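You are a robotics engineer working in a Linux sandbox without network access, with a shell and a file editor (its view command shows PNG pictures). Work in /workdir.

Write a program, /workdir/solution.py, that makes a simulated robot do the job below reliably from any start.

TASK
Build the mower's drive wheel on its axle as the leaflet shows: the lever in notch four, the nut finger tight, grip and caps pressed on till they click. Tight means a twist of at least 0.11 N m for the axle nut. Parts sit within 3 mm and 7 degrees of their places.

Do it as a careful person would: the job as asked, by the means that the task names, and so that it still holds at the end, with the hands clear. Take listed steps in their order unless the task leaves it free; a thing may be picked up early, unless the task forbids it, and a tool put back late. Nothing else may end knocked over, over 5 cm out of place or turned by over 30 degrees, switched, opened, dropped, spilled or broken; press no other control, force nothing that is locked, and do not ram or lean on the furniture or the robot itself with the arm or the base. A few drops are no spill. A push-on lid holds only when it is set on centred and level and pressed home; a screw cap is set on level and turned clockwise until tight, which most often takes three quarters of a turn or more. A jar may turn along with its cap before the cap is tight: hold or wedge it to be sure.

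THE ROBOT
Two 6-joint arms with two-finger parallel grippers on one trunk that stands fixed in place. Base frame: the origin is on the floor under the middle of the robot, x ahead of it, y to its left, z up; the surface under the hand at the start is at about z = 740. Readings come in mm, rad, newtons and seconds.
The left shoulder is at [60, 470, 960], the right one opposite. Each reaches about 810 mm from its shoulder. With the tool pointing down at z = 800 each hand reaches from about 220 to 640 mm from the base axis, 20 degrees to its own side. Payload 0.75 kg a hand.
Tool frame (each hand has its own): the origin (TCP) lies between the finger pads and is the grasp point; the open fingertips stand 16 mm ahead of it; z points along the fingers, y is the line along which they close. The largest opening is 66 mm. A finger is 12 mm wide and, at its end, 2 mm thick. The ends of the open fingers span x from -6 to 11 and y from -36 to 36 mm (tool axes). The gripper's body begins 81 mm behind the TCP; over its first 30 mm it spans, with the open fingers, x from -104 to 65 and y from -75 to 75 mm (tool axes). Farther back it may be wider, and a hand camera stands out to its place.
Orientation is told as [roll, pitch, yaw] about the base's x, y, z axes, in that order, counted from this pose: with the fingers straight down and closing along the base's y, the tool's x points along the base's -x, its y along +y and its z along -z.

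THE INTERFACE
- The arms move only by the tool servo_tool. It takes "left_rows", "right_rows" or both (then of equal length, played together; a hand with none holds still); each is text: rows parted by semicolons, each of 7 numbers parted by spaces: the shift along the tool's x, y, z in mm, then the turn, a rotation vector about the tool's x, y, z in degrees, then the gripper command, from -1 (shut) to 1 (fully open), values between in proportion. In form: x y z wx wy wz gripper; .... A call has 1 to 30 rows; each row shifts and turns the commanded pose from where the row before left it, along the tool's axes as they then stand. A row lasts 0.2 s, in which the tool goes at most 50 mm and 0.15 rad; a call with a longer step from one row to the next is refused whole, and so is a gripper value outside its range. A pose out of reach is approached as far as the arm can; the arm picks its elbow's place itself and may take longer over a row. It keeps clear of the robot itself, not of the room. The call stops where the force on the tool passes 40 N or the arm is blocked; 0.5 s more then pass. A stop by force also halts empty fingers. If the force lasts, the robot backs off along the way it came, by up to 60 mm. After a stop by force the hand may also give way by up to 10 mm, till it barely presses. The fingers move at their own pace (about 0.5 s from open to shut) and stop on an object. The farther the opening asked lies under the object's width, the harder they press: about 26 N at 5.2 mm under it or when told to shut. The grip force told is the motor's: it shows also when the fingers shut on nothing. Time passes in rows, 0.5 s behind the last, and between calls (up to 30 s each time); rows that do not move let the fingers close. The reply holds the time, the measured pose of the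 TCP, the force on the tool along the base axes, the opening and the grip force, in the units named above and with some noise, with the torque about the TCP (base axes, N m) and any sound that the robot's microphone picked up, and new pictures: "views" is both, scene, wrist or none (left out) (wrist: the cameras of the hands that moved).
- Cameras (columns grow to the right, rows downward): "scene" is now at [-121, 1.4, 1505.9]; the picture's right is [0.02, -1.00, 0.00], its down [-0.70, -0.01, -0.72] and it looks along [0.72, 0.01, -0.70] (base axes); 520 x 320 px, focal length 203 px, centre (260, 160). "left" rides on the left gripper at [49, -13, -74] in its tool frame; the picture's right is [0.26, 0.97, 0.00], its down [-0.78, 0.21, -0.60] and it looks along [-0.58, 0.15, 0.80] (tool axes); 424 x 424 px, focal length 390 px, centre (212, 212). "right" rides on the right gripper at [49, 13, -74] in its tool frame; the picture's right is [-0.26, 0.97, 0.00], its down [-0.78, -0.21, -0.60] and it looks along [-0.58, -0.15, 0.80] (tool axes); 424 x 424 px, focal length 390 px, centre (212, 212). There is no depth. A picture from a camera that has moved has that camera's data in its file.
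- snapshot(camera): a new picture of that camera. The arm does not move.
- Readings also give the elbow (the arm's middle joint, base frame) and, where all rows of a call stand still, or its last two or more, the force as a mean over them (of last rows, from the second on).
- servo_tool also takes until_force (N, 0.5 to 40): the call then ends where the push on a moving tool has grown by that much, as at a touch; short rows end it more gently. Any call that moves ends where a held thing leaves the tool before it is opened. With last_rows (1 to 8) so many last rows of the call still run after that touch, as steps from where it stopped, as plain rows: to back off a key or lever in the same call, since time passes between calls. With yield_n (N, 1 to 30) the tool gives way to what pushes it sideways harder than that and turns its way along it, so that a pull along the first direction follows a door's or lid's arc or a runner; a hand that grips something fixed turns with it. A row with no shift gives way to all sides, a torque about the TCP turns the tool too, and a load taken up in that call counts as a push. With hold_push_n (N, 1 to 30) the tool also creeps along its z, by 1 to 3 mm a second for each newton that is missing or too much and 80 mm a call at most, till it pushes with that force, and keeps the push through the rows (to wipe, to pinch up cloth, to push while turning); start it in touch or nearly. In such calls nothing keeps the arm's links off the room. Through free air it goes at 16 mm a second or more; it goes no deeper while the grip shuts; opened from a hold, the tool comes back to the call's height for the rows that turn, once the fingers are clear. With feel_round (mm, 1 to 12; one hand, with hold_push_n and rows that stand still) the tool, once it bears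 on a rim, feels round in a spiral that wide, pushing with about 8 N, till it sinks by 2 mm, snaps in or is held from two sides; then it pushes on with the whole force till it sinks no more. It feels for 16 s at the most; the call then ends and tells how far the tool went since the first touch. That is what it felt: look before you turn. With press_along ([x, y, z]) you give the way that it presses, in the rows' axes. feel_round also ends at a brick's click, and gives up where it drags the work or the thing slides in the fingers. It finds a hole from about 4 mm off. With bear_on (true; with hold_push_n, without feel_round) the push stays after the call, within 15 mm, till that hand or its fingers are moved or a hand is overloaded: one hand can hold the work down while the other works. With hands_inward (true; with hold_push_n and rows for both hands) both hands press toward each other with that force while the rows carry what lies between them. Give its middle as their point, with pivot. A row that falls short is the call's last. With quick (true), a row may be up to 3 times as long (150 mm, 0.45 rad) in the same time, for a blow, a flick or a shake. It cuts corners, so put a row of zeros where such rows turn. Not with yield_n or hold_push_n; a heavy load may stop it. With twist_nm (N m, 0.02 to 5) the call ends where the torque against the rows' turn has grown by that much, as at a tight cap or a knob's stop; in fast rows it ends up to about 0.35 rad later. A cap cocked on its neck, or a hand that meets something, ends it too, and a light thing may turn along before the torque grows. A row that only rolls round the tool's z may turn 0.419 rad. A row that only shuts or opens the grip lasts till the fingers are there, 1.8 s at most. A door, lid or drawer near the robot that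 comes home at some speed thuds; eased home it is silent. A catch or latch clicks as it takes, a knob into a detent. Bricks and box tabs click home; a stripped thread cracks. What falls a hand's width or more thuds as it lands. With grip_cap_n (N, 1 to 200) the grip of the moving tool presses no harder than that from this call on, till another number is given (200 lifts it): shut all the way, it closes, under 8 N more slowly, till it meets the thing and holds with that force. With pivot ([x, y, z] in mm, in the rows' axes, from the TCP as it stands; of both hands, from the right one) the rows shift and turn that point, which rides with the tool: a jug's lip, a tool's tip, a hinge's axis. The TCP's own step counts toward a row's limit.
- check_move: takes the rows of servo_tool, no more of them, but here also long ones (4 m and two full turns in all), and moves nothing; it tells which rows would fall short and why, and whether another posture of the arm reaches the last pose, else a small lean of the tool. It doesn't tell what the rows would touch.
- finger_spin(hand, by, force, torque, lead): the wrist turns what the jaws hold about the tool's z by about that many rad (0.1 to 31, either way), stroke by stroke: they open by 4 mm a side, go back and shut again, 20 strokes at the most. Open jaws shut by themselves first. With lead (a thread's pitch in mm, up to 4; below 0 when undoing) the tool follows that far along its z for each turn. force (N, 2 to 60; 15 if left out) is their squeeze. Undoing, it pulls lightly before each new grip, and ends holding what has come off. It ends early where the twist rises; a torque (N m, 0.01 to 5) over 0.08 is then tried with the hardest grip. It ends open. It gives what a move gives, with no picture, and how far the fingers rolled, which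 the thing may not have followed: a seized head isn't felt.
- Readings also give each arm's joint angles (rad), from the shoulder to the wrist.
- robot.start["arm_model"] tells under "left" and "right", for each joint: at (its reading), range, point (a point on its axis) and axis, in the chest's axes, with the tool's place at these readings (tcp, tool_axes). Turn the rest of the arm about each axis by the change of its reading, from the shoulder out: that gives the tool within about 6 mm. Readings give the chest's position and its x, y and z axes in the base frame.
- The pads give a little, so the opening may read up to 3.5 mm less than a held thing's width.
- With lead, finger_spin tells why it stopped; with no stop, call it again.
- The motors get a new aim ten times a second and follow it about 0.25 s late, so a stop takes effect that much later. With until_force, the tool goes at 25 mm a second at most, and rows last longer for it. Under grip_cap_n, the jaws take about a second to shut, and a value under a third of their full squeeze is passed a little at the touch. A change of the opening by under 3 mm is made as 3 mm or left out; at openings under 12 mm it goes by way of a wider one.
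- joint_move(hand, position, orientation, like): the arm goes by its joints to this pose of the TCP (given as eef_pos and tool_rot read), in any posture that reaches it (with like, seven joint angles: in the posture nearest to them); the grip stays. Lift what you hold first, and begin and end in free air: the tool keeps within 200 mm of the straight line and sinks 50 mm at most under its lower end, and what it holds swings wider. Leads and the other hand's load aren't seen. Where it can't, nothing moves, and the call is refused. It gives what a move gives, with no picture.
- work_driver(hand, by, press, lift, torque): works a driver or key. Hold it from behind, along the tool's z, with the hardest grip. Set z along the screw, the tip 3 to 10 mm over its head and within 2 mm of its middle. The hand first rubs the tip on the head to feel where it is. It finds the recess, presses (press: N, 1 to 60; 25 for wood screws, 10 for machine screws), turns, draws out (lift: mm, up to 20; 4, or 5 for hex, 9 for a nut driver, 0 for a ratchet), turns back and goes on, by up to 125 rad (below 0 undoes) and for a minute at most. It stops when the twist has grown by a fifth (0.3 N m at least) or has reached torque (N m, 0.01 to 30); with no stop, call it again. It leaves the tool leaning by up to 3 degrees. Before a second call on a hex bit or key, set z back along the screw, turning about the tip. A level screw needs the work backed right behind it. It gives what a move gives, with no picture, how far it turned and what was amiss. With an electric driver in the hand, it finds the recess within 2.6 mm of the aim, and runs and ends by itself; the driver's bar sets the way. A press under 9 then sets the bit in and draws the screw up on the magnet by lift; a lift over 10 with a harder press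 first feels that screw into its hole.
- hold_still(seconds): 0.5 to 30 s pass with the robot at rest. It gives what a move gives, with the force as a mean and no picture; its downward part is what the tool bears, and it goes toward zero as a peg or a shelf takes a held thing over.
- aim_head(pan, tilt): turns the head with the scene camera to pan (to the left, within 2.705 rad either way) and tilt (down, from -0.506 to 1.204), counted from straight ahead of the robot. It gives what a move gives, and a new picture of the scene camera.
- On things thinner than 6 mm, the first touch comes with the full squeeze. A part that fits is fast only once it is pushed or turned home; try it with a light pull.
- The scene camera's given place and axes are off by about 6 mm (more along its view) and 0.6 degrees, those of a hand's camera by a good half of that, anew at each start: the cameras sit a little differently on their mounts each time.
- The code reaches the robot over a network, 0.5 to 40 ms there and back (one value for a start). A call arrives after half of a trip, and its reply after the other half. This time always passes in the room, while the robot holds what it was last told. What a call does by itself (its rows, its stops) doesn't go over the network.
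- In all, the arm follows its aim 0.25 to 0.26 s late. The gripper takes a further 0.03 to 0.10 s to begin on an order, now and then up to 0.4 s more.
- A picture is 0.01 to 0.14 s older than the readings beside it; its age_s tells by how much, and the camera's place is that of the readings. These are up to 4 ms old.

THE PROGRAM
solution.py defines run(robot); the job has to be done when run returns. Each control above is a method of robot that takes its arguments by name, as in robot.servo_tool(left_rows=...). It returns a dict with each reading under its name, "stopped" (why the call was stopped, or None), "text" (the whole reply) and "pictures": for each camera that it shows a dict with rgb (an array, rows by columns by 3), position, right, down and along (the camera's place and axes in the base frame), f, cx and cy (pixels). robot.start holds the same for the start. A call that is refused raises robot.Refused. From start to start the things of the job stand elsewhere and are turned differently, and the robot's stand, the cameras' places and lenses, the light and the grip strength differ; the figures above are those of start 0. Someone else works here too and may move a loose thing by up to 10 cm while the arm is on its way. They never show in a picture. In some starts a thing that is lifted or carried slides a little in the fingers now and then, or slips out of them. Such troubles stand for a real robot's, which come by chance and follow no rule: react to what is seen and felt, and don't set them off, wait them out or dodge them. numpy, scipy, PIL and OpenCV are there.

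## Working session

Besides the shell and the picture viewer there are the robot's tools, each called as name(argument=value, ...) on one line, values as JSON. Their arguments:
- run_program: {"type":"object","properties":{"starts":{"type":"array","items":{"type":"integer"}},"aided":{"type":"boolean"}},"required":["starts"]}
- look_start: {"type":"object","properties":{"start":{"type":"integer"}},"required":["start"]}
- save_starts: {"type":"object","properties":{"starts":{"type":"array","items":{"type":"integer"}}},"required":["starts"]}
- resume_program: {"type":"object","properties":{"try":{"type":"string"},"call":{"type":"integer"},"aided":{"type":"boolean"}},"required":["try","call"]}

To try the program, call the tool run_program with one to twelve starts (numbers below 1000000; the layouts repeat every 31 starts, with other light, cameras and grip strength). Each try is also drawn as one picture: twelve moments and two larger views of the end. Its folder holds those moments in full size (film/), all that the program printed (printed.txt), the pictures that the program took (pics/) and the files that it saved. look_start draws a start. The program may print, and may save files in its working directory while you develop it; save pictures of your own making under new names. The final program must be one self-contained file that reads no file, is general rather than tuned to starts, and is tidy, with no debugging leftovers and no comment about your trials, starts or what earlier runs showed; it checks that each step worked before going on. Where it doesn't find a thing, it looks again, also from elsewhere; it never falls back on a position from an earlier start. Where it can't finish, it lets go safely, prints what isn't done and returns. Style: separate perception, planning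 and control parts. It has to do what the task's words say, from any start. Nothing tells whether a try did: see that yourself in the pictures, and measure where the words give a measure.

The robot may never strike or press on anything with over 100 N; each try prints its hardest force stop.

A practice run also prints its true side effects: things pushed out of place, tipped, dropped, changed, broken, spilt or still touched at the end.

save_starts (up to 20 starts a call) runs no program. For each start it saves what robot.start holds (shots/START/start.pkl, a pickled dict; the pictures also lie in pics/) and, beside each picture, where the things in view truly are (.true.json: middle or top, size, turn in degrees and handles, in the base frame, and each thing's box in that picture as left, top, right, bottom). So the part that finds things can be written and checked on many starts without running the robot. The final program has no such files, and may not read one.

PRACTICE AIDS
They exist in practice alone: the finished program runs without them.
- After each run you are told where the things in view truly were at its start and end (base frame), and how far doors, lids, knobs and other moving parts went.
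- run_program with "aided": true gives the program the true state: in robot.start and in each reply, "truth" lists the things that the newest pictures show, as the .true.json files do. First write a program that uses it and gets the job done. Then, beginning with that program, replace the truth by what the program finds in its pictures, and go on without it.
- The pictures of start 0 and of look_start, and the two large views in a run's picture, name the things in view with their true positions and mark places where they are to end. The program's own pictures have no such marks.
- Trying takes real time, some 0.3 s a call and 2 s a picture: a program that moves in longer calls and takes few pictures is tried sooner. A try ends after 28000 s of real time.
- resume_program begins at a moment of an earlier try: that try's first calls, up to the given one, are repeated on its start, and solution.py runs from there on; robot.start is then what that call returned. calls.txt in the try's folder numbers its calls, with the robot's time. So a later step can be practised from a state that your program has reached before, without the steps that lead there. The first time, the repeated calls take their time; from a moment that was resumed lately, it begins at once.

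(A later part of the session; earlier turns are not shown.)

```bash
cd /workdir && cat src/45_grasp.py | head -c 29900
```

```text
def lookouts(gauge, obstacles):
    """Postures from which to search the table, with their cameras' poses."""
    bearing, out, turn, lean = grid(np.radians(np.arange(-80, 81, 10)), np.arange(200, 561, 60),
                                    np.radians([-60, -30, 0, 30, 60]), np.radians([-30, -15, 0]))
    places = gauge.linkage.shoulder * (1, 1, 0) + np.c_[out * np.cos(bearing), out * np.sin(bearing), 0 * out + TABLE + 215]
    poses = pose(places, tool_axes(bearing + turn, lean))
    q = gauge.linkage.joints(poses)
    good = in_reach(q) & (abs(places[:, 1]) < 620)
    good[good] = clearance(poses[good], *hand_points(OPENING), obstacles) > 20
    return q[good], poses[good] @ gauge.mount


class SearchPlan:
    """Chooses one view after another, each the one that shows most of what is still unseen.

    When all has been seen, a new round begins from other postures.
    """

    def __init__(self, gauges, cells, worth, obstacles):
        self.cells, self.worth, self.round = cells, worth, 0
        self.unseen = np.ones(len(cells), bool)
        self.options = [(side, q, camera) for side, gauge in zip(HANDS, gauges)
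                        for q, camera in zip(*lookouts(gauge, obstacles))]
        self.sides = np.array([side for side, _, _ in self.options])
        self.postures = np.array([q for _, q, _ in self.options])
        sights = {side: gauge.open_hand() for side, gauge in zip(HANDS, gauges)}
        self.shows = np.array([in_good_sight(camera, sights[side], cells) for side, _, camera in self.options])

    def left(self):  #D
        return self.round, int(self.unseen.sum())  #D

    def gain(self, view):
        return (in_good_sight(view.camera, view, self.cells) & self.unseen) @ self.worth

    def tick_off(self, view):
        self.unseen &= ~in_good_sight(view.camera, view, self.cells)

    def next_view(self, side, joints):
        gains = self.shows @ (self.worth * self.unseen)
        if gains.max() < 2.5 * self.worth.min():
            self.round += 1
            self.unseen[:] = True
            gains = self.shows @ self.worth
        if self.round > 1:
            return None
        way = np.where(self.sides == side, abs((self.postures - joints) * JOINT_ARMS).max(1), 1500 if side else 0)
        best = int(np.argmax(gains / (1 + way / 1200 + 0.1 * strain(self.postures))))
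        self.shows[(self.sides == self.sides[best]) & (abs(self.postures - self.postures[best]).max(1) < 0.3)] = False
        return self.options[best][:2]


# ====================================================================== planning: grasps and moves

GRASP_TURNS = np.radians(np.arange(0, 360, 15))
GRASP_LEANS = np.radians(np.r_[-180:30:7.5, 30:60:2.5, 60:180:7.5])   # finer where the arm reaches farthest
FINGER_GAP = 6.0
SET_DOWN_COST = 4.0


def fingertip(lean):
    """The point of the fingers' ends that is laid on a part's axis, and how far above their lowest corner it is."""
    sine = np.sin(lean)
    aside, back = 3.0 * np.clip(sine / 0.45, -1, 1), 4.0 * np.clip((abs(sine) - 0.7) / 0.3, 0, 1)
    return np.stack([3.15 + aside, 0 * sine, 16.3 - back], -1), (5.05 - abs(aside)) * abs(sine)


def grasp(kind, turn, lean):
    """The tool's pose in the frame of the part that it holds."""
    tip, above = fingertip(lean)
    height = kind.height / 2 + (kind.low + above - kind.height / 2) * np.clip(2 * np.cos(lean), -1, 1)
    return pose(np.stack([kind.at + 0 * height, 0 * height, height], -1), tool_axes(turn, lean)) @ pose(-tip)


def pose_costs(linkage, tools, opening, obstacles, lift, lenient=False):
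    """What it costs to stand at each tool pose and to rise from it by `lift`; infinite where that can't be done.

    Plans keep some reserve, which is given up (`lenient`) as a last resort, or once the part is in the fingers.
    """
    costs = np.full(tools.shape[:-2], np.inf)
    low, high = linkage.joints(tools), linkage.joints(shifted(tools, lift * UP))
    reserve = 0.0 if lenient else 1.0
    good = in_reach(low, reserve) & in_reach(high, reserve) & (abs(low - high).max(-1) < 1.1 - 0.2 * reserve)
    good &= (abs(tools[..., 2, 1]) < 0.25 - 0.13 * reserve) & (tools[..., 2, 2] < -0.36 - 0.14 * reserve)
    if good.any():
        points, room = hand_points(opening)
        tight = clearance(tools[good], points, room, obstacles)
        wide = clearance(tools[good], points[room > 3], room[room > 3], obstacles)
        cramped = sum(cost * (clearance(tools[good], *finger_points(opening, spare), obstacles) < 0)
                      for spare, cost in ((2, 4), (4, 1.5), (7, 0.4)))
        lean, slant = np.arccos(-tools[good][:, 2, 2]), np.arccos(-tools[good][:, 2, :3] @ unit((-46, 0, 88)))
        costs[good] = np.where(tight > 2.5 * reserve - 2.5, np.maximum(strain(low[good]), strain(high[good])) * 0.5 + 2 * lean ** 2
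                               + 0.4 * slant ** 2 + np.maximum(0, 1 - wide / 10) + cramped + np.maximum(0, -tight), np.inf)
    return costs


@dataclass(eq=False)
class Station:
    """A pose of a part. For each arm and grasp: the cost of holding it there, and that of taking it up from there."""
    hold: Kind
    pose: np.ndarray
    holding: np.ndarray
    taking: np.ndarray
    rest: Rest = None


def held_out(linkage, tools):
    """How far from the shoulder the weight of the hand and its load hangs."""
    return np.linalg.norm((tools[..., :3, 3] - 80 * tools[..., :3, 2] - linkage.shoulder)[..., :2], axis=-1)


def station(linkages, hold, T, obstacles, lift, rest=None, floor=0.0):
    """The wheel is so heavy that a stretched arm can only lower it, and one stretched farther can't even hold it."""
    turn, lean = np.meshgrid(GRASP_TURNS, GRASP_LEANS, indexing="ij")
    tools = shifted(T @ grasp(hold, turn, lean), max(0, TABLE + floor + 0.3 - T[2, 3] - hold.low) * UP)
    costs = np.min([[pose_costs(linkage, tools, hold.width + 2 * FINGER_GAP, obstacles, lift, lenient) + 9 * lenient
                     for linkage in linkages] for lenient in ([False] if rest else [False, True])], axis=0)
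    out = np.array([held_out(linkage, tools) for linkage in linkages]) * (hold is WHEEL)
    costs += 2 * np.sin(lean) ** 2 * (hold is WHEEL)
    taking = costs + np.interp(out, (555, 585, 600, 650), (0, 1, 5, 60))
    if hold.sides and abs(T[2, 2]) > 0.5:
        taking[:, abs(wrap(GRASP_TURNS, TURN / hold.sides)) > 0.01] = np.inf
    return Station(hold, T, costs + np.interp(out, (570, 610, 640, 680), (0, 1, 8, 50)), taking, rest)


def link(source, target):
    """The cost of the best single carry between two stations, with its arm and grasp."""
    total = source.taking + (target.holding if source.hold.keyed else target.holding.min(1, keepdims=True))
    best = np.unravel_index(np.argmin(total), total.shape)
    return total[best], best


@dataclass
class Move:
    """One carry of a part: to its seat, or, with a `rest`, to a place on the table from which it is taken anew."""
    cost: float
    side: str
    hold: Kind
    frame: np.ndarray         # the part as it is to be built in, in the frame in which it was seen
    grasp: np.ndarray
    target: np.ndarray
    rest: Rest = None


def free_places(bench, rest, obstacles, count):
    """Poses for a part on free table, spread over the stretch where the arms work. A wide one may overhang a little."""
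    middle = rest.middle[:2]
    outline = footprint(rest.bulk, 14, 12.0)
    borne = np.linalg.norm(outline[:, :2] - middle, axis=1) < 75
    known = cKDTree(bench.cells[bench.is_table, :2])
    cells = bench.cells[bench.is_table & (abs(bench.cells[:, 1]) < 480) & (bench.cells[:, 0] < 660)]
    turns = np.arange(8) * TURN / 8 if rest.period == TURN else np.zeros(1)
    poses = (pose(cells[:, None], turn_z(turns)) @ pose((*-middle, 0))).reshape(-1, 4, 4)
    placed, middles = carry(poses, outline), np.repeat(cells, len(turns), axis=0)
    room = np.min([bulk.gaps(placed).min(-1) for bulk in obstacles], axis=0)
    on_table = (known.query(placed[:, borne, :2])[0] < bench.CELL).all(-1)
    for_fingers = max(10, 64 - rest.bulk[0].radius)
    worth, chosen = np.where(on_table & (room > 0), np.minimum(room, for_fingers), -np.inf), []
    for side in np.resize((0, 0, -1, 0, 0, 1) if count > 12 else (0, -1, 1), count):
        best = np.argmax(worth - 0.2 * np.linalg.norm(middles - (380, 260 * side, TABLE), axis=1))
        away = np.linalg.norm(middles - middles[best], axis=1)
        chosen += list(poses[(away < 1) & np.isfinite(worth)])
        worth[away < 55] = -np.inf
    return chosen


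def sources_of(linkages, part, hold, obstacles):
    """The stations at which a part can be taken as it lies; a grasp that has failed on it costs more."""
    frames = [np.eye(4)] + [pose(hold.height * UP, turn_x(math.pi))] * (hold.reversible and part.rest.lying)
    frames += list(pose(R=turn_z(np.radians([5, 10])))) * (not hold.period and not part.rest.lying)
    sources = [station(linkages, hold, part.pose @ frame, obstacles, 40, floor=part.rest.floor) for frame in frames]
    for source in sources:
        axes = source.pose[:3, :3] @ tool_axes(*np.meshgrid(GRASP_TURNS, GRASP_LEANS, indexing="ij"))
        for side, failed in part.failed_grasps:
            source.taking[HANDS.index(side)] += 3 * ((axes * failed).sum((-1, -2)) > 2.75)
    return sources


def gap_to(part, bulks):
    outline = carry(part.mark.pose, footprint(part.rest.bulk, 0, 8.0))
    return min(bulk.gaps(outline).min() for bulk in bulks)


def next_move(linkages, bench, part, step, keep_off=()):
    """The first carry of the cheapest way to bring a part to its seat; None if there is none.

    With `keep_off`, the way leads by a place on the table that is clear of those bulks.
    The wheel needs so much room that its way may lead by a place from which other parts have to be cleared.
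    """
    kind = part.kind
    movable = [other for other in bench.parts if kind is WHEEL and other is not part and not other.rest.stays]
    others = bench.obstacles(part, *movable) + (part.bulk if part.rest.stays else []) + list(keep_off)

    def stop_at(hold, rest, T):
        own = [bulk.placed(T) for bulk in rest.bulk]
        stop = station(linkages, hold, T @ rest.frame, others + own, 40, rest)
        stop.holding += 1.5 * sum(gap_to(other, own) < 20 for other in movable)
        stop.holding += 3 * kind.flat + 3 * (rest.lying and kind.height < kind.radius)
        return stop

    seat = shifted(bench.fixture.pose @ bench.seat(step), step.short * UP)
    goal = station(linkages, kind, seat, others + [bulk.placed(seat) for bulk in kind.bulk], step.depth - step.short + 16)
    holds = [kind] + [LEVER_BY_POST] * (kind is LEVER)
    sources = [source for hold in holds for source in sources_of(linkages, part, hold, bench.obstacles())]
    ways = [(*link(source, goal), source, goal) for source in sources if source.hold is kind and not keep_off]
    if all(way[0] > SET_DOWN_COST + 2 for way in ways):
        stops = [{hold: stop_at(hold, rest, T) for hold in holds}
                 for rest in [upright(kind)] + [on_side(kind)] * part.rest.lying
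                 for T in free_places(bench, rest, others, 9 if rest.period == TURN else 24)]
        onward = [link(stop[kind], goal)[0] for stop in stops]
        ready = [(stops[i], onward[i]) for i in np.argsort(onward)[:10]]
        for stop, cost in zip(stops, onward):
            cost = min(cost, *(link(stop[hold], then[hold])[0] + SET_DOWN_COST + last
                               for then, last in ready for hold in holds))
            for source in sources:
                first, how = link(source, stop[source.hold])
                ways.append((first + SET_DOWN_COST + cost, how, source, stop[source.hold]))
    ways = [way for way in ways if np.isfinite(way[0])]
    if not ways:
        return None
    cost, (arm, turn, lean), source, target = min(ways, key=lambda way: way[0])
    return Move(cost, HANDS[arm], source.hold, inverse(part.pose) @ source.pose,
                grasp(source.hold, GRASP_TURNS[turn], GRASP_LEANS[lean]), target.pose, target.rest)


def toppling_move(linkages, bench, lever):
    """The arm's side, and the tool's poses before and after its shut fingers push the lever off its edge."""
    turn, lean, along, start = grid(GRASP_TURNS, np.radians(np.arange(-45, 46, 7.5)), (25, 45, 65, 85, 105), (16, 22))
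    tools = []
    for across in (start, -16 + 0 * start):
        places = carry(lever.pose, np.c_[along, 0 * along, across]) * (1, 1, 0) + (TABLE + 13) * UP
        tools.append(pose(places, tool_axes(turn, lean)) @ pose(-fingertip(lean)[0]))
    for lenient in (False, True):
        costs = np.array([pose_costs(linkage, tools[0], 0, bench.obstacles(), 40, lenient) + abs(along - 65) / 40
                          + pose_costs(linkage, tools[1], 0, bench.obstacles(lever), 40, lenient) for linkage in linkages])
        arm, best = np.unravel_index(np.argmin(costs), costs.shape)
        if np.isfinite(costs[arm, best]):
            return HANDS[arm], tools[0][best], tools[1][best]
    return None


def in_the_way(linkages, bench, part, coming):
    """Whether some bulks that are to come would cover a part, or make it hard to take."""
    gap = gap_to(part, coming)
    if not 8 < gap < 90:
        return gap <= 8
    now, then = (station(linkages, part.kind, part.pose, bench.obstacles() + more, 40).taking.min()
                 for more in ([], coming))
    return then > now + 2


def best_turn(linkage, kind, target, held, obstacles, lift):
    """The target pose of a held part, turned about its own axis to suit the arm; None if no turn does."""
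    turns = np.zeros(1) if kind.keyed else np.radians(np.arange(0, 360, 5))
    targets = target @ pose(R=turn_z(turns))
    own = [bulk.placed(target) for bulk in kind.bulk] if target[2, 2] > 0.9 else []
    costs = pose_costs(linkage, shifted(targets @ inverse(held), 2 * UP), kind.width + FINGER_GAP, obstacles + own, lift,
                       lenient=True)
    return targets[np.argmin(costs)] if np.isfinite(costs.min()) else None


def spare_place(linkage, bench, rest, held):
    """A free place on the table where an arm can put what it holds; None if there is none."""
    obstacles = bench.obstacles()
    places = (best_turn(linkage, rest.kind, T @ rest.frame, held, obstacles, 25)
              for T in free_places(bench, rest, obstacles, 24))
    return next((place for place in places if place is not None), None)


def second_grasp(linkages, bench, step, tried):
    """The arm's side and the tool's pose to take a part anew on its shaft, across the directions that were tried."""
    T = levelled(bench.fixture.pose @ bench.built[step])
    costs = station(linkages, step.kind, T, bench.obstacles(), 30).taking
    for closing in tried:
        costs = costs + 2.5 * ((T[:3, :3] @ turn_z(GRASP_TURNS))[..., 1] @ closing)[:, None] ** 2
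    arm, turn, lean = np.unravel_index(np.argmin(costs), costs.shape)
    if np.isinf(costs[arm, turn, lean]):
        return None
    return HANDS[arm], T @ grasp(step.kind, GRASP_TURNS[turn], GRASP_LEANS[lean])


def tamping_pose(linkages, bench, step, busy):
    """The arm's side, the tool's axes and the point of its fingertips with which to press a part home.

    Upright fingers keep a part level. One that is cocked is righted by a finger on its high side.
    """
    T = bench.fixture.pose @ bench.built[step]
    top = carry(bench.fixture.pose @ bench.seat(step), (step.kind.height + 3) * UP)
    turn, lean = grid(GRASP_TURNS, np.radians(np.r_[-50:-10:5, -10:10:2.5, 10:51:5]))
    tips = np.c_[3.15 + 4.2 * np.clip(np.sin(lean) / 0.15, -1, 1), 0 * lean, 16.3 + 0 * lean]
    tools = pose(top, tool_axes(turn, lean)) @ pose(-tips)
    wish = (8 if step.tamp and step.tight else 3) * abs(lean) + 0.5 * (abs(lean) > 0.01)
    if step.tamp:
        across = np.cross(unit(T[:3, 2] * (1, 1, 0)), UP)
        wish += np.interp(tilt_of(T), (0.03, 0.1), (0, 6)) * (tools[:, :3, 1] @ across) ** 2
    for lenient in (False, True):
        costs = np.array([pose_costs(linkage, tools, step.kind.width + 8 if step.tamp else 0, bench.obstacles(step),
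                                     step.depth + 10, lenient) + wish + 0.8 * (side != busy)
                          for side, linkage in zip(HANDS, linkages)])
        arm, best = np.unravel_index(np.argmin(costs), costs.shape)
        if np.isfinite(costs[arm, best]):
            return HANDS[arm], tools[best, :3, :3], tips[best]
    return None


@dataclass
class Sweep:
    """How an arm turns the nut: with the tool leaning so much, and heading anywhere from `first` down to `last`."""
    side: str
    lean: float
    first: float
    last: float
    OPENING = NUT.width + 11


def best_sweep(linkages, bench, step, tried):
    """The most upright and widest sweep that an arm can make round the nut, other than those that were tried."""
    seat, options = carry(bench.fixture.pose, step.seat[:3, 3]), []
    for side, linkage in zip(HANDS, linkages):
        turns = linkage.bearing(seat) + np.radians(np.arange(180, -181, -5))
        for lean in np.radians(np.arange(-45, 46, 5)):
            tools = pose(seat, turn_z(turns)) @ grasp(NUT, 0.0, lean)
            costs = np.minimum(*(pose_costs(linkage, tools, Sweep.OPENING, bench.obstacles(), 25, lenient) + 4 * lenient
                                 for lenient in (False, True)))
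            costs += 6 * abs(lean) + sum(3 for sweep in tried if sweep.side == side and abs(sweep.lean - lean) < 0.1)
            for count in (14, 26, 38):
                worst = sliding_window_view(costs, count).max(-1)
                start = np.argmin(worst)
                options.append((worst[start] + 54 / count, Sweep(side, lean, turns[start], turns[start + count - 1])))
    cost, sweep = min(options, key=lambda option: option[0])
    return sweep if np.isfinite(cost) else None


def held_points(kind, held):
    """Points on a held part in the tool's frame."""
    under = footprint(kind.bulk, 0, 10.0)
    return carry(held, np.vstack([under, under[::3] + min(kind.height, kind.bulk[0].top) * UP]))
```

```bash
cd /workdir && cat src/50_arm.py src/40_plan.py | head -c 29900
```

```text
# ====================================================================== control: the arms

class Trouble(Exception):
    """A step did not work out; the message says what was seen or felt."""


def read_pose(reading, side):
    roll, pitch, yaw = reading[side + "_tool_rot"]
    return pose(reading[side + "_eef_pos"], turn_z(yaw) @ turn_y(pitch) @ turn_x(roll) @ turn_y(math.pi))


class Arm:
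    """One arm. Poses are true ones: the readings corrected by the gauge.

    The joints sag and stop short of their aim, so each aim is led by a margin, which is refined as the arm moves.
    They are also soft, so a force is made by aiming beyond where they stand.
    """

    # Per joint: a fixed share, and a share for each mm by which the hand's weight hangs out from the joint.
    SAG = np.array([[0, -2, 6.5, 0, 0, 0], [0, 0.054, 0, 0.052, 0.063, 0]]) / 1000
    SLACK = np.array([[2.6, 5.9, 7.5, 2.3, 3.4, 3.5], [0, 0.028, 0, 0.03, 0.009, 0]]) / 1000
    STIFFNESS = np.array([140, 245, 340, 72, 180, 50]) * 1000.0

    def __init__(self, rig, side):
        self.rig, self.side = rig, side
        start = rig.reading
        self.linkage = Linkage(start["arm_model"][side], np.array(start["chest position"]))
        self.aim = read_pose(start, side)
        self.gauge = Gauge(self.linkage, self.aim, start["pictures"][side])
        self.learnt = np.zeros((2, 6))
        self.way = np.zeros(6)
        self.opening, self.stop = OPENING, None

    @property
    def read_joints(self):
        return self.linkage.joints(read_pose(self.rig.reading, self.side))

    @property
    def joints(self):
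        return self.read_joints + self.gauge.trim

    @property
    def tool(self):
        return self.linkage.tool(self.joints)

    @property
    def width(self):
        return float(self.rig.reading[self.side + "_gripper_width"])

    @property
    def load(self):
        """How hard the tool presses down."""
        reading = self.rig.reading
        return float((reading.get(self.side + "_mean force") or reading[self.side + "_contact_force"])[2])

    def view(self):
        """What the hand's camera shows now."""
        if self.side not in self.rig.reading.get("pictures", {}):
            self.play([], 1, picture=True)
        return HandView(self.rig.reading["pictures"][self.side], self.gauge, self.read_joints, self.width)

    def margins(self, q, way):
        """How far the aim has to lead each joint that goes down (-1), up (1) or is to bear no force (0)."""
        overhang = -self.linkage.rates(q, carry(self.linkage.tool(q), (0, 0, -110)))[2]
        slack = self.SLACK[0] + self.SLACK[1] * abs(overhang) + (self.learnt[1] - self.learnt[0]) / 2
        return self.learnt.mean(0) - self.SAG[0] - self.SAG[1] * overhang + way * slack

    def state_aim(self):
        """Tells the robot the aim outright; left to rows alone, its own idea of the aim drifts away."""
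        R = self.aim[:3, :3] @ turn_y(math.pi)
        angles = [math.atan2(R[2, 1], R[2, 2]), -math.asin(R[2, 0]), math.atan2(R[1, 0], R[0, 0])]
        before, n = self.tool, _N[0]  #D
        with suppress(self.rig.robot.Refused):
            self.rig.call("joint_move", hand=self.side, position=self.aim[:3, 3].tolist(), orientation=angles,
                          like=list(self.rig.reading[self.side + "_joint angles"]))
        note("    aim", "REFUSED" if n == _N[0] else "", offset(self.tool, before)[:3])  #D

    def sync(self):
        """Aims the arm at where it stands; needed wherever the rows sent so far don't tell its aim."""
        self.aim = self.linkage.tool(self.read_joints + self.margins(self.joints, 0))
        self.way = np.zeros(6)
        self.state_aim()

    def send(self, aims, **options):
        rows = []
        for aim in aims:
            step = inverse(self.aim) @ aim
            numbers = np.r_[step[:3, 3], np.degrees(rotvec(step[:3, :3])), 2 * self.opening / OPENING - 1]
            rows.append(" ".join(f"{n:.4f}" for n in numbers))
            self.aim = aim
        self.stop = self.rig.call("servo_tool", **{self.side + "_rows": ";".join(rows)}, **options)["stopped"]
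        if self.stop or "feel_round" in options:
            self.sync()
        return not self.stop

    def play(self, aims, rest=0, picture=False, **options):
        """Sends the aims as rows, then `rest` rows that stand still. True unless the robot stopped the move."""
        steps, last = [], self.aim
        for aim in aims:
            step = offset(aim, last)
            count = max(1, math.ceil(max(norm(step[:3]) / 48, norm(step[3:]) / 0.145)))
            steps += [nudged(last, step * (i + 1) / count) for i in range(count)]
            last = aim
        steps += [last] * rest
        for first in range(0, len(steps), 30):
            views = {"views": "wrist"} if picture and first + 30 >= len(steps) else {}
            if not self.send(steps[first:first + 30], **views, **options):
                return False
        return True

    def follow(self, goals, free=True, picture=False, **options):
        """Takes the joints through the goals. In free air the margins are refined by where they end."""
        start = reached = self.joints
        aims, margin = [], self.linkage.joints(self.aim) - self.read_joints
        for goal in goals:
            moves = abs(goal - reached) > 0.0009
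            self.way = np.where(moves, np.sign(goal - reached), self.way)
            reached = np.where(moves, goal, reached)
            margin = np.where(moves | (self.way == 0), self.margins(reached, self.way), margin)
            aims.append(self.linkage.tool(reached - self.gauge.trim + margin))
        if not self.play(aims, 2 if picture else 1, picture, **options):
            return False
        MOVES.append((self.side, self.linkage.joints(self.aim), self.read_joints, self.way.copy(), reached - start, reached - self.joints, free, _N[0]))  #D
        if free:
            miss = np.clip(reached - self.joints, -0.012, 0.012) * (reached != start)
            self.learnt += miss * np.array([np.where(self.way < 0, 0.35, 0.1), np.where(self.way > 0, 0.35, 0.1)])
            self.learnt = np.clip(self.learnt, -0.02, 0.02)
        return True

    def slide(self, goal, step=12.0, **options):
        return self.follow(straight_line(self.linkage, self.tool, goal, step), **options)

    def dip_to(self, point, height):
        """The shift that a point of the tool would make if the shoulder joint alone took it to that height."""
        place = carry(self.tool, point)
        way = self.linkage.rates(self.joints, place)[:3, 1]
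        return way * (height - place[2]) / way[2]

    def line_up(self, point, target, tolerance, turn=None, rounds=6):
        """Brings a point of the tool onto the line along which it will dip to the target.

        This is left to the wrist, whose joints move in the finest steps. `turn` tells how far the tool is
        yet to turn about the vertical.
        """
        height, gain, last = carry(self.tool, point)[2], 1.0, math.inf
        for _ in range(rounds):
            place = carry(self.tool, point)
            miss = np.r_[target - place - self.dip_to(point, target[2]), 0, 0, turn() if turn else 0]
            note("    line up", miss[:2], miss[5] * 57, place[2] - height)  #D
            if place[2] < height - 2.5:
                self.dip(point, height - 0.5)
                continue
            if norm(miss[:2]) < tolerance and abs(miss[5]) < 0.006:
                break
            gain, last = gain * (0.6 if norm(miss[:2]) > max(last, tolerance) else 1), norm(miss[:2])
            rates = self.linkage.rates(self.joints, place)
            care = weights(0.2, 0.2, 1.5, 0.01, 0.01, 0.002 if turn else 0.01)
            coarse = max(0.0004, 0.0003 * norm(miss) ** 2)
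            change = gain * np.linalg.solve(rates.T @ care @ rates + weights(coarse, coarse, coarse, 0.03, 0.03, 0.03),
                                            rates.T @ care @ miss)
            if self.load > 9 or not self.follow([self.joints + change * 0.5, self.joints + change]):
                break

    def dip(self, point, height, **options):
        """Takes a point of the tool to a height by the shoulder joint alone: its way is then exact, however it jerks."""
        place = carry(self.tool, point)
        angle = (height - place[2]) / self.linkage.rates(self.joints, place)[2, 1]
        shares = eased(abs(height - place[2]), 3.0)
        return self.follow(self.joints + np.outer(shares, (0, angle, 0, 0, 0, 0)), **options)

    def feel(self, width, force=4.0):
        """Sinks straight down till the tool bears, feels round for a way on, and sinks till it bears again."""
        lower = self.linkage.joints(shifted(self.tool, -25 * UP)) - self.gauge.trim
        down = unit(self.linkage.tool(lower)[:3, 3] - self.linkage.tool(self.read_joints)[:3, 3]) @ self.aim[:3, :3]
        self.send([self.aim] * 3, hold_push_n=force, feel_round=width, press_along=down.tolist())

    def push(self, point, force, move=np.zeros(6), rows=5, rest=2):
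        """Leans on what a point of the tool touches, with about this force beyond the friction.

        The joints are also urged by `move`; the shoulder, which does most of the work, is urged in any case.
        """
        give = self.linkage.rates(self.joints, carry(self.tool, point))[:3].T @ force / self.STIFFNESS
        way = np.clip(np.where(np.arange(6) == 1, give + move, move) / 0.004, -1, 1)
        goal = self.read_joints + move + give + self.margins(self.joints, way)
        self.way = np.zeros(6)
        return self.play(self.linkage.tool(np.linspace(self.linkage.joints(self.aim), goal, rows + 1)[1:]), rest)

    def press(self, tool, point, force, done=lambda: False, along=-UP):
        """Presses down harder and harder, keeping to the plumb line through the pose `tool`.

        It ends when `done` says so, or when the tool sinks no more under this force.
        """
        asked, sunk = 0.0, 0.0
        for _ in range(22):
            if done() or (self.load > force - 2.5 or asked > 1.2 * force) and sunk < 0.4:
                break
            asked += np.clip(0.8 * (force - self.load), 0, 6 if sunk < 1.5 else 1)
            before = carry(self.tool, point)[2]
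            lower = shifted(tool, (before - np.clip(sunk + 1, 1, 5) - carry(tool, point)[2]) * UP)
            pressed = self.push(point, asked * along, self.linkage.joints(lower, LEAST_BEND) - self.joints, rows=4, rest=3)
            sunk = before - carry(self.tool, point)[2]
            PUSHES.append((self.side, self.linkage.joints(self.aim) - self.read_joints - self.margins(self.joints, 0), self.read_joints, self.rig.reading, asked, pressed))  #D
            note("    press", round(asked), carry(self.tool, point) - np.r_[carry(tool, point)[:2], TABLE], offset(self.tool, tool)[3:] * 57, np.array(self.rig.reading[self.side + "_contact_force"]), self.load, self.rig.clicks)  #D
            if not pressed:
                break

    def relax(self):
        """Takes all push off the tool, leaving it where it is."""
        for _ in range(2):
            start = self.joints
            self.push((0, 0, 0), np.zeros(3), rows=3, rest=0)
            if abs(self.joints - start).max() < 0.004:
                break

    def set_opening(self, opening):
        self.opening = float(np.clip(opening, 0, OPENING))
        self.play([], 2)


class Rig:
    """The robot with its newest reading."""

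    def __init__(self, robot):
        self.robot, self.reading = robot, robot.start
        self.arms = {side: Arm(self, side) for side in HANDS}
        self.clicks = 0

    def call(self, name, **arguments):
        self.reading = getattr(self.robot, name)(**arguments)
        self.clicks += bool(re.search("heard:.*(snap|click)", self.reading["text"]))
        return self.reading


# ====================================================================== planning: room and reach

LEAST_BEND = 0.2
JOINT_LOW = np.array([-2.1, -1.3, LEAST_BEND + 0.21, -2.4, 0.2, -3.0])
JOINT_HIGH = np.array([2.1, 1.205, 2.85, 2.4, 2.15, 3.0])
JOINT_RESERVE = np.array([0.1, 0.065, 0.15, 0.2, 0.1, 0.15])
JOINT_ARMS = np.array([600, 600, 500, 330, 330, 300])


def rim_points(x0, x1, y0, y1, z, spacing):
    corners = np.array(oblong(x0, x1, y0, y1), float)
    sides = [np.linspace(a, b, math.ceil(norm(b - a) / spacing), endpoint=False)
             for a, b in zip(corners, np.roll(corners, -1, 0))]
    return np.c_[np.vstack(sides), np.full(sum(map(len, sides)), z)]


def hand_points(*openings):
    """Points on the gripper in the tool's frame, at one opening or more, and the room that each is to keep."""
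    table = np.array(FINGER + ((-80, -25, 23.5, 7, 42),))[::-1]
    finger = np.vstack([rim_points(*(np.interp(z, table[:, 0], column) for column in table.T[1:]), z, spacing)
                        for z, spacing in ((16.3, 4), (11, 5), (4, 6), (-5, 8), (-16, 10), (-28, 12), (-40, 12),
                                           (-52, 12), (-66, 14), (-80, 14))])
    finger = np.vstack([finger + (0, opening / 2, 0) for opening in openings])
    body = [rim_points(-35, 35, -75, 75, z, 16) for z in (-81, -120)]
    body += [rim_points(-104, -60, -24, 24, -81, 15), rim_points(-104, -60, -24, 24, -135, 24),
             rim_points(36, 65, -28, 28, -62, 15), rim_points(36, 65, -28, 28, -92, 28),
             rim_points(-40, 40, -40, 40, -200, 40)]
    points = np.vstack([finger, finger * (1, -1, 1), *body])
    return points, np.interp(-points[:, 2], (-16.3, 0, 40, 80), (0, 1.5, 4, 7))


def finger_points(opening, spare):
    """Points that lie `spare` outside the fingers' ends, and the room that each is to keep."""
    table = np.array(FINGER)[::-1]
    rims = []
    for z in (16.3, 8, -4):
        x0, x1, y0, y1 = (np.interp(z, table[:, 0], column) for column in table.T[1:])
        rims.append(rim_points(x0 - spare, x1 + spare, y0, y1 + spare, z - 0.6 * spare, 5))
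    finger = np.vstack(rims) + (0, opening / 2, 0)
    return np.vstack([finger, finger * (1, -1, 1)]), np.zeros(2 * len(finger))


def clearance(poses, points, room, obstacles):
    """For each pose, the least gap of the points to the table and the obstacles, less the room they keep."""
    placed = carry(poses, points)
    least = (placed[..., 2] - TABLE - room).min(-1)
    low, high = placed.reshape(-1, 3).min(0) - 30, placed.reshape(-1, 3).max(0) + 30
    for thing in obstacles:
        if thing.top > low[2] and np.all((thing.at > low[:2] - thing.radius) & (thing.at < high[:2] + thing.radius)):
            least = np.minimum(least, (thing.gaps(placed) - room).min(-1))
    return least


def in_reach(q, reserve=1.0):
    return ((q > JOINT_LOW + reserve * JOINT_RESERVE) & (q < JOINT_HIGH - reserve * JOINT_RESERVE)).all(-1)


def strain(q):
    """How awkward a posture is: a stretched elbow, a straight wrist, joints near their ends."""
    return (np.maximum(0, 0.9 - q[..., 2]) * 3 + np.maximum(0, 0.6 - q[..., 4]) * 3
            + np.maximum(0, abs(q[..., 5]) - 2.2) + 0.15 * abs(q[..., 3]))


def viewpoints(gauge, target, distances, obstacles):
    """Postures whose camera sees the target between the open fingers, and how far off plumb each looks at it.

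    In each of them the fingers also have room to shut.
    """
    turn, lean, distance = grid(np.radians(np.arange(-150, 151, 15)), np.radians(np.arange(-35, 41, 7.5)), distances)
    R = tool_axes(gauge.linkage.bearing(target) + turn, lean)
    eye = gauge.mount[:3, 3]
    sight = unit((0, 0, 8) - eye)
    poses = pose(target - R @ eye - R @ sight * distance[:, None], R)
    q = gauge.linkage.joints(poses)
    good = in_reach(q)
    if good.any():
        good[good] = clearance(poses[good], *hand_points(0, OPENING / 2, OPENING), obstacles) > 12
    return q[good], np.arccos(-(R @ sight)[good, 2]), distance[good]


def spread_out(postures, first, count):
    """Postures as unlike each other as can be, in an order that keeps the way short."""
    chosen = [first]
    while len(chosen) < count:
        apart = np.linalg.norm((postures[:, None] - np.array(chosen)) * (2, 2, 2, 1, 1.5, 0.7), axis=-1).min(1)
        chosen.append(postures[np.argmax(apart)])
    tour = [chosen.pop(0)]
    while chosen:
        tour.append(chosen.pop(int(np.argmin([abs((q - tour[-1]) * JOINT_ARMS).max() for q in chosen]))))
    return tour


def eased(length, step):
    """Shares of a way, from rest to rest, with no step longer than `step`."""
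    count = max(1, math.ceil(length / step))
    speeds = np.minimum(1, (np.minimum(np.arange(count + 2), np.arange(count + 2)[::-1]) + 1) / 2)
    return np.cumsum(speeds) / speeds.sum() if count > 1 else np.array([1.0])


def joint_line(start, goal, step):
    return start + (goal - start) * eased(abs((goal - start) * JOINT_ARMS).max(), step)[:, None]


def straight_line(linkage, start, goal, step):
    change = offset(goal, start)
    shares = eased(max(norm(change[:3]), norm(change[3:]) * 200), step)
    return linkage.joints(np.array([nudged(start, change * share) for share in shares]), LEAST_BEND)


def route(linkage, start, goal, points, room, obstacles, step=40.0):
    """Joint angles from one posture to another: straight up as far as needed, across, and straight down."""
    ends = linkage.tool(np.array([start, goal]))
    needed = np.clip(clearance(ends, points, room, obstacles).min() - 2, 3, 14)
    far = norm(ends[1, :2, 3] - ends[0, :2, 3]) > 120
    least = np.maximum(0, TABLE + 58 - carry(ends, points)[..., 2].min(1)) * far
    for height in (0, *(TABLE + np.arange(50, 330, 25))):
        rises = np.maximum(least, height - ends[:, 2, 3])
        if height and np.all(rises == least):
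            continue
        over = shifted(ends, rises[:, None] * UP)
        across = linkage.joints(over, LEAST_BEND)
        if clearance(linkage.tool(joint_line(*across, 12)), points, room, obstacles).min() > needed:
            break
    legs = [straight_line(linkage, ends[0], over[0], step * 0.6)] if rises[0] > 1 else []
    legs.append(joint_line(*across, step))
    if rises[1] > 1:
        legs.append(straight_line(linkage, over[1], ends[1], step * 0.6))
    return np.vstack(legs)
```

```bash
cd /workdir && cat dev/devtail.py | head -c 9000; echo ------; cat dev/chk.py | head -c 3000; echo -----; cat dev/odd.py | head -c 4000; cat st nt
```

```text
import pickle as _pk, traceback as _tb, os as _os
np.set_printoptions(precision=1,suppress=True,linewidth=200)
LOG=[];MOVES=[];PUSHES=[];PEEK=False;LAST=99;_N=[0,0];_OUT=open('notes.txt','w')
def note(*a): print('%4d'%_N[0],*a,file=_OUT,flush=True)
def show(view,things):
    im=cv2.resize((255*(view.rgb[...,::-1]/255.)**.75).astype('u1'),None,fx=1.5,fy=1.5,interpolation=cv2.INTER_CUBIC)
    for (sh,T),col in zip(things,[(255,255,0),(255,0,255),(0,255,0)]):
        for u,v in view.project(carry(T,visible_edges(view,sh,T,[t for t in things if t[0] is not sh],pitch=5)[0]))*1.5: im[int(v-.5):int(v+1.5),int(u-.5):int(u+1.5)]=col
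    im=im[::-1,::-1].copy();cv2.putText(im,str(_N[0]),(5,25),0,.9,(0,255,255),2);_os.makedirs('show',exist_ok=True);_N[1]+=1;cv2.imwrite('show/%04d_%03d.jpg'%tuple(_N),im)
class Spy:
    def __init__(s,robot): s._r=robot;s.start=robot.start;s.Refused=robot.Refused;LOG.append(('start',{},robot.start))
    def __getattr__(s,name):
        f=getattr(s._r,name)
        def g(**kw):
            r=f(**kw);_N[0]+=1;LOG.append((name,kw,{k:v for k,v in r.items() if k!='pictures'}))
            if r['stopped']: note('STOP',r['stopped'].split('):')[-1].split(';')[0][:90])
            for l in r['text'].split('\n'):
                if 'sound' in l or 'click' in l or 'heard' in l: note('SOUND',l)
            return r
        return g
def savelog(): _pk.dump(LOG,open('log.pkl','wb'));_pk.dump(MOVES,open('moves.pkl','wb'));_pk.dump([p[:3]+({k:v for k,v in p[3].items() if k!='pictures'},)+p[4:] for p in PUSHES],open('pushes.pkl','wb'))
_run=run
_print=print
def print(*a,**k):
    _print(*a,**k)
    if 'file' not in k: note('PRINT',*a)
def run(robot):
    try: _run(Spy(robot))
    except Exception as e: note(_tb.format_exc()[-900:]);_print(repr(e)[:200])
    savelog()

RESUME=None;FORCE=[]
def _named():
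    d={k:v for k,v in globals().items() if isinstance(v,Kind)}
    for k,v in list(d.items()): d['up'+k]=upright(v);d['side'+k]=on_side(v)
    d.update({'step%d'%i:s for i,s in enumerate(STEPS)});d.update({'laid%d'%i:s for i,s in enumerate(LAID_OUT)})
    d.update({'cls'+k:v for k,v in globals().items() if isinstance(v,type) and v.__module__==Kind.__module__})
    return d
import types as _ty
def _rebuild(name): 
    c=globals()[name];return c.__new__(c)
def _enc(o,memo,ids):
    if id(o) in ids: return ('@',ids[id(o)])
    if isinstance(o,Spy): return ('@','robot')
    if id(o) in memo: return ('#',id(o))
    if type(o).__module__==Kind.__module__ and hasattr(o,'__dict__'):
        memo[id(o)]=None;memo[id(o)]=(type(o).__name__,{k:_enc(v,memo,ids) for k,v in o.__dict__.items() if k not in('edge_maps','openness')});return ('#',id(o))
    if isinstance(o,dict): return ('d',[(_enc(k,memo,ids),_enc(v,memo,ids)) for k,v in o.items()])
    if isinstance(o,(list,tuple,set)): return (type(o).__name__,[_enc(v,memo,ids) for v in o])
    return ('v',o)
def checkpoint(scout,tag=''):
    memo={};root=_enc(scout,memo,{id(v):k for k,v in _named().items()})
    _pk.dump((root,memo),open('state_%d.pkl'%_N[0],'wb'));note('CHECKPOINT',tag)
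def restore(path,robot):
    root,memo=_pk.load(open(path,'rb'));names=_named();names['robot']=robot
    objs={i:_rebuild(c) for i,(c,_) in memo.items()}
    def dec(e):
        t,v=e
        if t=='@': return names[v]
        if t=='#': return objs[v]
        if t=='d': return {dec(a):dec(b) for a,b in v}
        if t=='v': return v
        return {'list':list,'tuple':tuple,'set':set}[t](dec(x) for x in v)
    for i,(c,d) in memo.items(): objs[i].__dict__.update({k:dec(v) for k,v in d.items()})
    for o in objs.values():
        if isinstance(o,Bench) and not hasattr(o,'board'): o.board=shifted(o.fixture.pose@pose((0,270,0)),(o.fixture.expected-o.fixture.pose)[:3,3])
    return dec(root)
def resumed(robot):
    import glob
    if robot.start['clock']<1: return None
    for path,call,clock,code in FORCE:
        if abs(clock-robot.start['clock'])<3:
            job=restore('/workdir/runs/'+path+'.pkl',robot);_N[0]=call;job.rig.reading=robot.start;bench=job.bench
            exec(code,{**globals(),**locals()});return job
    key='%.1f %s %s'%(robot.start['clock'],np.round(robot.start['left_eef_pos']),np.round(robot.start['right_eef_pos']))
    for f in sorted(glob.glob('/workdir/runs/*/state_*.pkl'),reverse=True)[:400]:
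        if RESUME and not any(r in f for r in RESUME): continue
        s=restore(f,robot);r=s.rig.reading
        if abs(r['clock']-robot.start['clock'])<3 and all(norm(np.array(robot.start[side+'_eef_pos'])-r[side+'_eef_pos'])<1.5 for side in HANDS):
            _N[0]=int(f.split('_')[-1][:-4]);note('resume',f,robot.start['clock']-r['clock'],[np.array(robot.start[side+'_eef_pos'])-r[side+'_eef_pos'] for side in HANDS])
            s.rig.reading=robot.start;return s
    raise RuntimeError('no state '+key)
def truth(rig,*names):
    for t in rig.reading.get('truth',[]):
        if any(n in str(t.get('name')) for n in names): note('   TRUTH',t['centre'],'yaw',t['yaw'],'tilt',t['tilt'],'z',t['foot_top_z'][0]-740)
def keep(tag,view,what,expected,bench,rig):
    kind=getattr(what,'kind',what);_os.makedirs('keep',exist_ok=True)
    ts=[t for t in rig.reading.get('truth',[]) if t['name']==kind.name]
    t=min(ts,key=lambda t:norm(np.array(t['centre'])-expected[:3,3])) if ts else None
    _pk.dump(dict(tag=tag,kind=kind.name,step=STEPS.index(what) if what in STEPS else None,pic=dict(rgb=view.rgb,f=view.focal,cx=view.centre[0],cy=view.centre[1]),camera=view.camera,tool=view.tool,opening=view.opening,expected=expected,
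      fixture=bench.fixture.pose,built={STEPS.index(s):T for s,T in bench.built.items()},truth=t),open('keep/%04d_%s.pkl'%(_N[0],tag),'wb'))
def peek(hand):
    if not PEEK: return
    old=hand.rig.reading;r=hand.rig.call('snapshot',camera=hand.arm.side);hand.rig.reading={**old,'pictures':r['pictures'],'truth':r.get('truth',[])}
    T=hand.part_pose;ts=[t for t in r.get('truth',[]) if t['name']==hand.kind.name]
    if ts:
        t=min(ts,key=lambda t:norm(np.array(t['centre'])-T[:3,3]));note('      true',t['foot_top_z'][0]-740,'tilt',t['tilt'],'yaw',t['yaw'])
    v=hand.arm.view();show(v,[(hand.kind.shape,T)]);keep('peek',v,hand.kind,T,hand.bench,hand.rig);hand.rig.reading=old

ODD={}
def put(job,part,rest):
    b=job.bench;kind=part.kind;lk=job.linkages;others=b.obstacles(part)+(part.bulk if part.rest.stays else []);ways=[]
    srcs=sources_of(lk,part,kind,b.obstacles());rng=np.random.default_rng(_N[0])
    for T in free_places(b,rest,others,9 if rest.period==TURN else 24):
        stop=station(lk,kind,T@rest.frame,others+[k.placed(T) for k in rest.bulk],40,rest)
        for s in srcs: c,how=link(s,stop);ways.append((c+rng.random()*2,how,s,stop))
    cost,(arm,turn,lean),s,t=min(ways,key=lambda w:w[0])
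    if not np.isfinite(cost): raise Trouble('meddle: no way')
    job.shift(part,Move(cost,HANDS[arm],kind,inverse(part.pose)@s.pose,grasp(kind,GRASP_TURNS[turn],GRASP_LEANS[lean]),t.pose,rest))
def meddle(job,step):
    key=round(job.bench.fixture.pose[0,3]+job.bench.fixture.pose[1,3])
    how=ODD(job,step) if callable(ODD) else None
    if not how: return
    b=job.bench;kind=step.kind;last=lambda:[p for p in b.parts if p.kind is kind][-1]
    note('MEDDLE',kind.name,how)
    try:
        if not last().rest.lying: put(job,last(),on_side(kind))
        if how=='inv': put(job,last(),upside_down(kind))
        p=last();b.remove(p);near=p.middle
    except Lost as e: note('meddle lost',e);near=e.near
    except Trouble as e: note('meddle trouble',e);near=job.free_hand()
    truth(job.rig,kind.name);job.hand=None;checkpoint(job,'odd '+kind.name)
    if b.missing(): job.scout.hunt(near=near)
    note('MEDDLED')
------
import sys;sys.path.insert(0,'/workdir/dev')
from lib import *
load();os.chdir('/tmp');exec(open('/workdir/dev/devtail.py').read())
def state(run,n=None):
    fs=sorted(glob.glob('/workdir/runs/%s/state_*.pkl'%run),key=lambda f:int(f.split('_')[-1][:-4]))
    s=restore(fs[0] if n is None else '/workdir/runs/%s/state_%d.pkl'%(run,n),None)
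    return getattr(s,'scout',s)
def views(run,s,a,b):
    L=pickle.load(open('/workdir/runs/%s/log.pkl'%run,'rb'))
    for f in sorted(glob.glob('/workdir/runs/%s/pics/*.png'%run),key=lambda f:int(os.path.basename(f).split('_')[0])):
        k=int(os.path.basename(f).split('_')[0]);side=f.split('_')[-1][:-4]
        if side=='scene' or k<a-5 or k>b+60: continue
        p=pic(f);arm=s.rig.arms[side]
        c=[(norm(carry(read_pose(L[n][2],side),(49,-13 if side=='left' else 13,-74))-p['position'])+.01*abs(n-k),n) for n in range(max(0,k-70),min(len(L),k+5)) if side+'_eef_pos' in L[n][2]]
        d,n=min(c)
        if d<12 and a<=n<=b: r=L[n][2];yield n,side,HandView(p,arm.gauge,arm.linkage.joints(read_pose(r,side)),r[side+'_gripper_width'])
-----
import sys;sys.path.insert(0,'/workdir/dev')
exec(open('/workdir/dev/chk.py').read())
def name(r): return ('stand' if r.stays else 'inv' if r.inverted else 'side' if r.lying else 'up')+('%+d'%r.floor if r.floor else '')
def test(run,n,a,b,kind,P,most=99):
    s=state(run,n);bench=s.bench;ims=[];k=0
    part=min([p for p in bench.parts if p.kind is kind],key=lambda p:norm(p.middle-P));bench.remove(part)
    for c,side,v in views(run,s,a,b):
        uv=v.project(np.array(P,float));t=time.time()
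        fs=sorted(search(v,ways_to_lie([kind]),bench.obstacles()),key=lambda f:-f.score)
        print(c,side,'vis' if v.framed(uv,20) and sample(v.openness,uv[None])[0]>10 else '   ',round(norm(v.eye-P)),'%.1fs'%(time.time()-t),[(name(f.rest),round(f.score,2),round(f.fit.support,2),round(f.fit.weakest,2),f.fit.pose[:2,3].round().tolist(),round(57.3*heading(f.fit.pose))) for f in fs[:4]])
        k+=1
        if k>=most: break
if __name__=='__main__':
    test('031_start43',60,74,130,LEVER,(614,-268,752))
    test('031_start45',522,536,602,BEARING,(554,125,754))
#!/bin/bash
# st RUN "from" "to" : notes of one step
./nt $1 | awk -v a="CHECKPOINT $2" 'index($0,"CHECKPOINT"){p=index($0,a)>0} p' | awk '/ true /{printf "  => %s t%s",$3,$5;next} {printf "\n%s",$0}' | sed 's/\[ /[/g; s/ \]/]/g; s/-0\. /0 /g; s/ 0\. / 0 /g'
#!/bin/bash
grep -v "line up\|  hunt\|fixture [lr]\|  found\|confirm\|  fixture\|^  File\|^    \^\|~~" /workdir/runs/$1/notes.txt | sed 's/  */ /g; s/\([0-9]\.[0-9]\)[0-9][0-9][0-9]*/\1/g' | cut -c1-150
```

```bash
cd /workdir && ls runs | tail -12; cat runs/032_start63/printed.txt | head -c 2500; echo; grep -n "CHECKPOINT\|PRINT\|MEDDLE\|SOUND\|STOP" runs/032_start63/notes.txt | cut -c1-150 | head -c 5000
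```

```text
031_start51
031_start72
032_start43
032_start45
032_start50
032_start62
032_start63
032_start65
032_start66
032_start68
032_start69
032_start72
the spacer sleeve is not in the fingers, which stand at 0 mm
the drive wheel is not where it was
the drive wheel is not in the fingers, which stand at 0 mm
the ball bearing is not found
the ball bearing is not found
there is no way to take the ball bearing
there is no way to take the ball bearing
the ball bearing is not found
Stopping: the ball bearing is not found
Not done: ball bearing, steel washer, axle nut, hub cap

82:  60 CHECKPOINT height lever
109:  93 CHECKPOINT bronze bushing
156: 148 CHECKPOINT dust shield
194: 192 CHECKPOINT lever grip
234: 244 STOP  it sank and bears again, or is held from two sides
251: 267 SOUND heard: snap
258: 272 CHECKPOINT ball bearing
259: 272 MEDDLE ball bearing side
276: 294 CHECKPOINT odd ball bearing
377: 398 MEDDLED
418: 447 STOP  the force on the tool passed its limit at 40 N (the readings are from after the stop)
426: 454 CHECKPOINT bronze washer
455: 486 CHECKPOINT spacer sleeve
456: 486 MEDDLE spacer sleeve side
469: 506 CHECKPOINT odd spacer sleeve
586: 624 MEDDLED
597: 638 STOP  the held thing left the tool
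599: 639 PRINT the spacer sleeve is not in the fingers, which stand at 0 mm
738: 786 CHECKPOINT pinion gear
739: 786 MEDDLE pinion gear side
755: 811 CHECKPOINT odd pinion gear
861: 924 MEDDLED
897: 967 CHECKPOINT pinion cap
898: 967 MEDDLE pinion cap inv
912: 991 CHECKPOINT odd pinion cap
994:1083 MEDDLED
1028:1127 SOUND heard: snap
1036:1134 CHECKPOINT drive wheel
1040:1136 PRINT the drive wheel is not where it was
1140:1246 STOP  the held thing left the tool
1142:1247 PRINT the drive wheel is not in the fingers, which stand at 0 mm
1290:1412 CHECKPOINT ball bearing
1291:1412 PRINT the ball bearing is not found
1413:1538 PRINT the ball bearing is not found
1438:1554 PRINT there is no way to take the ball bearing
1439:1554 PRINT there is no way to take the ball bearing
1537:1661 PRINT the ball bearing is not found
1538:1661 PRINT Stopping: the ball bearing is not found
1540:1663 PRINT Not done: ball bearing, steel washer, axle nut, hub cap
```

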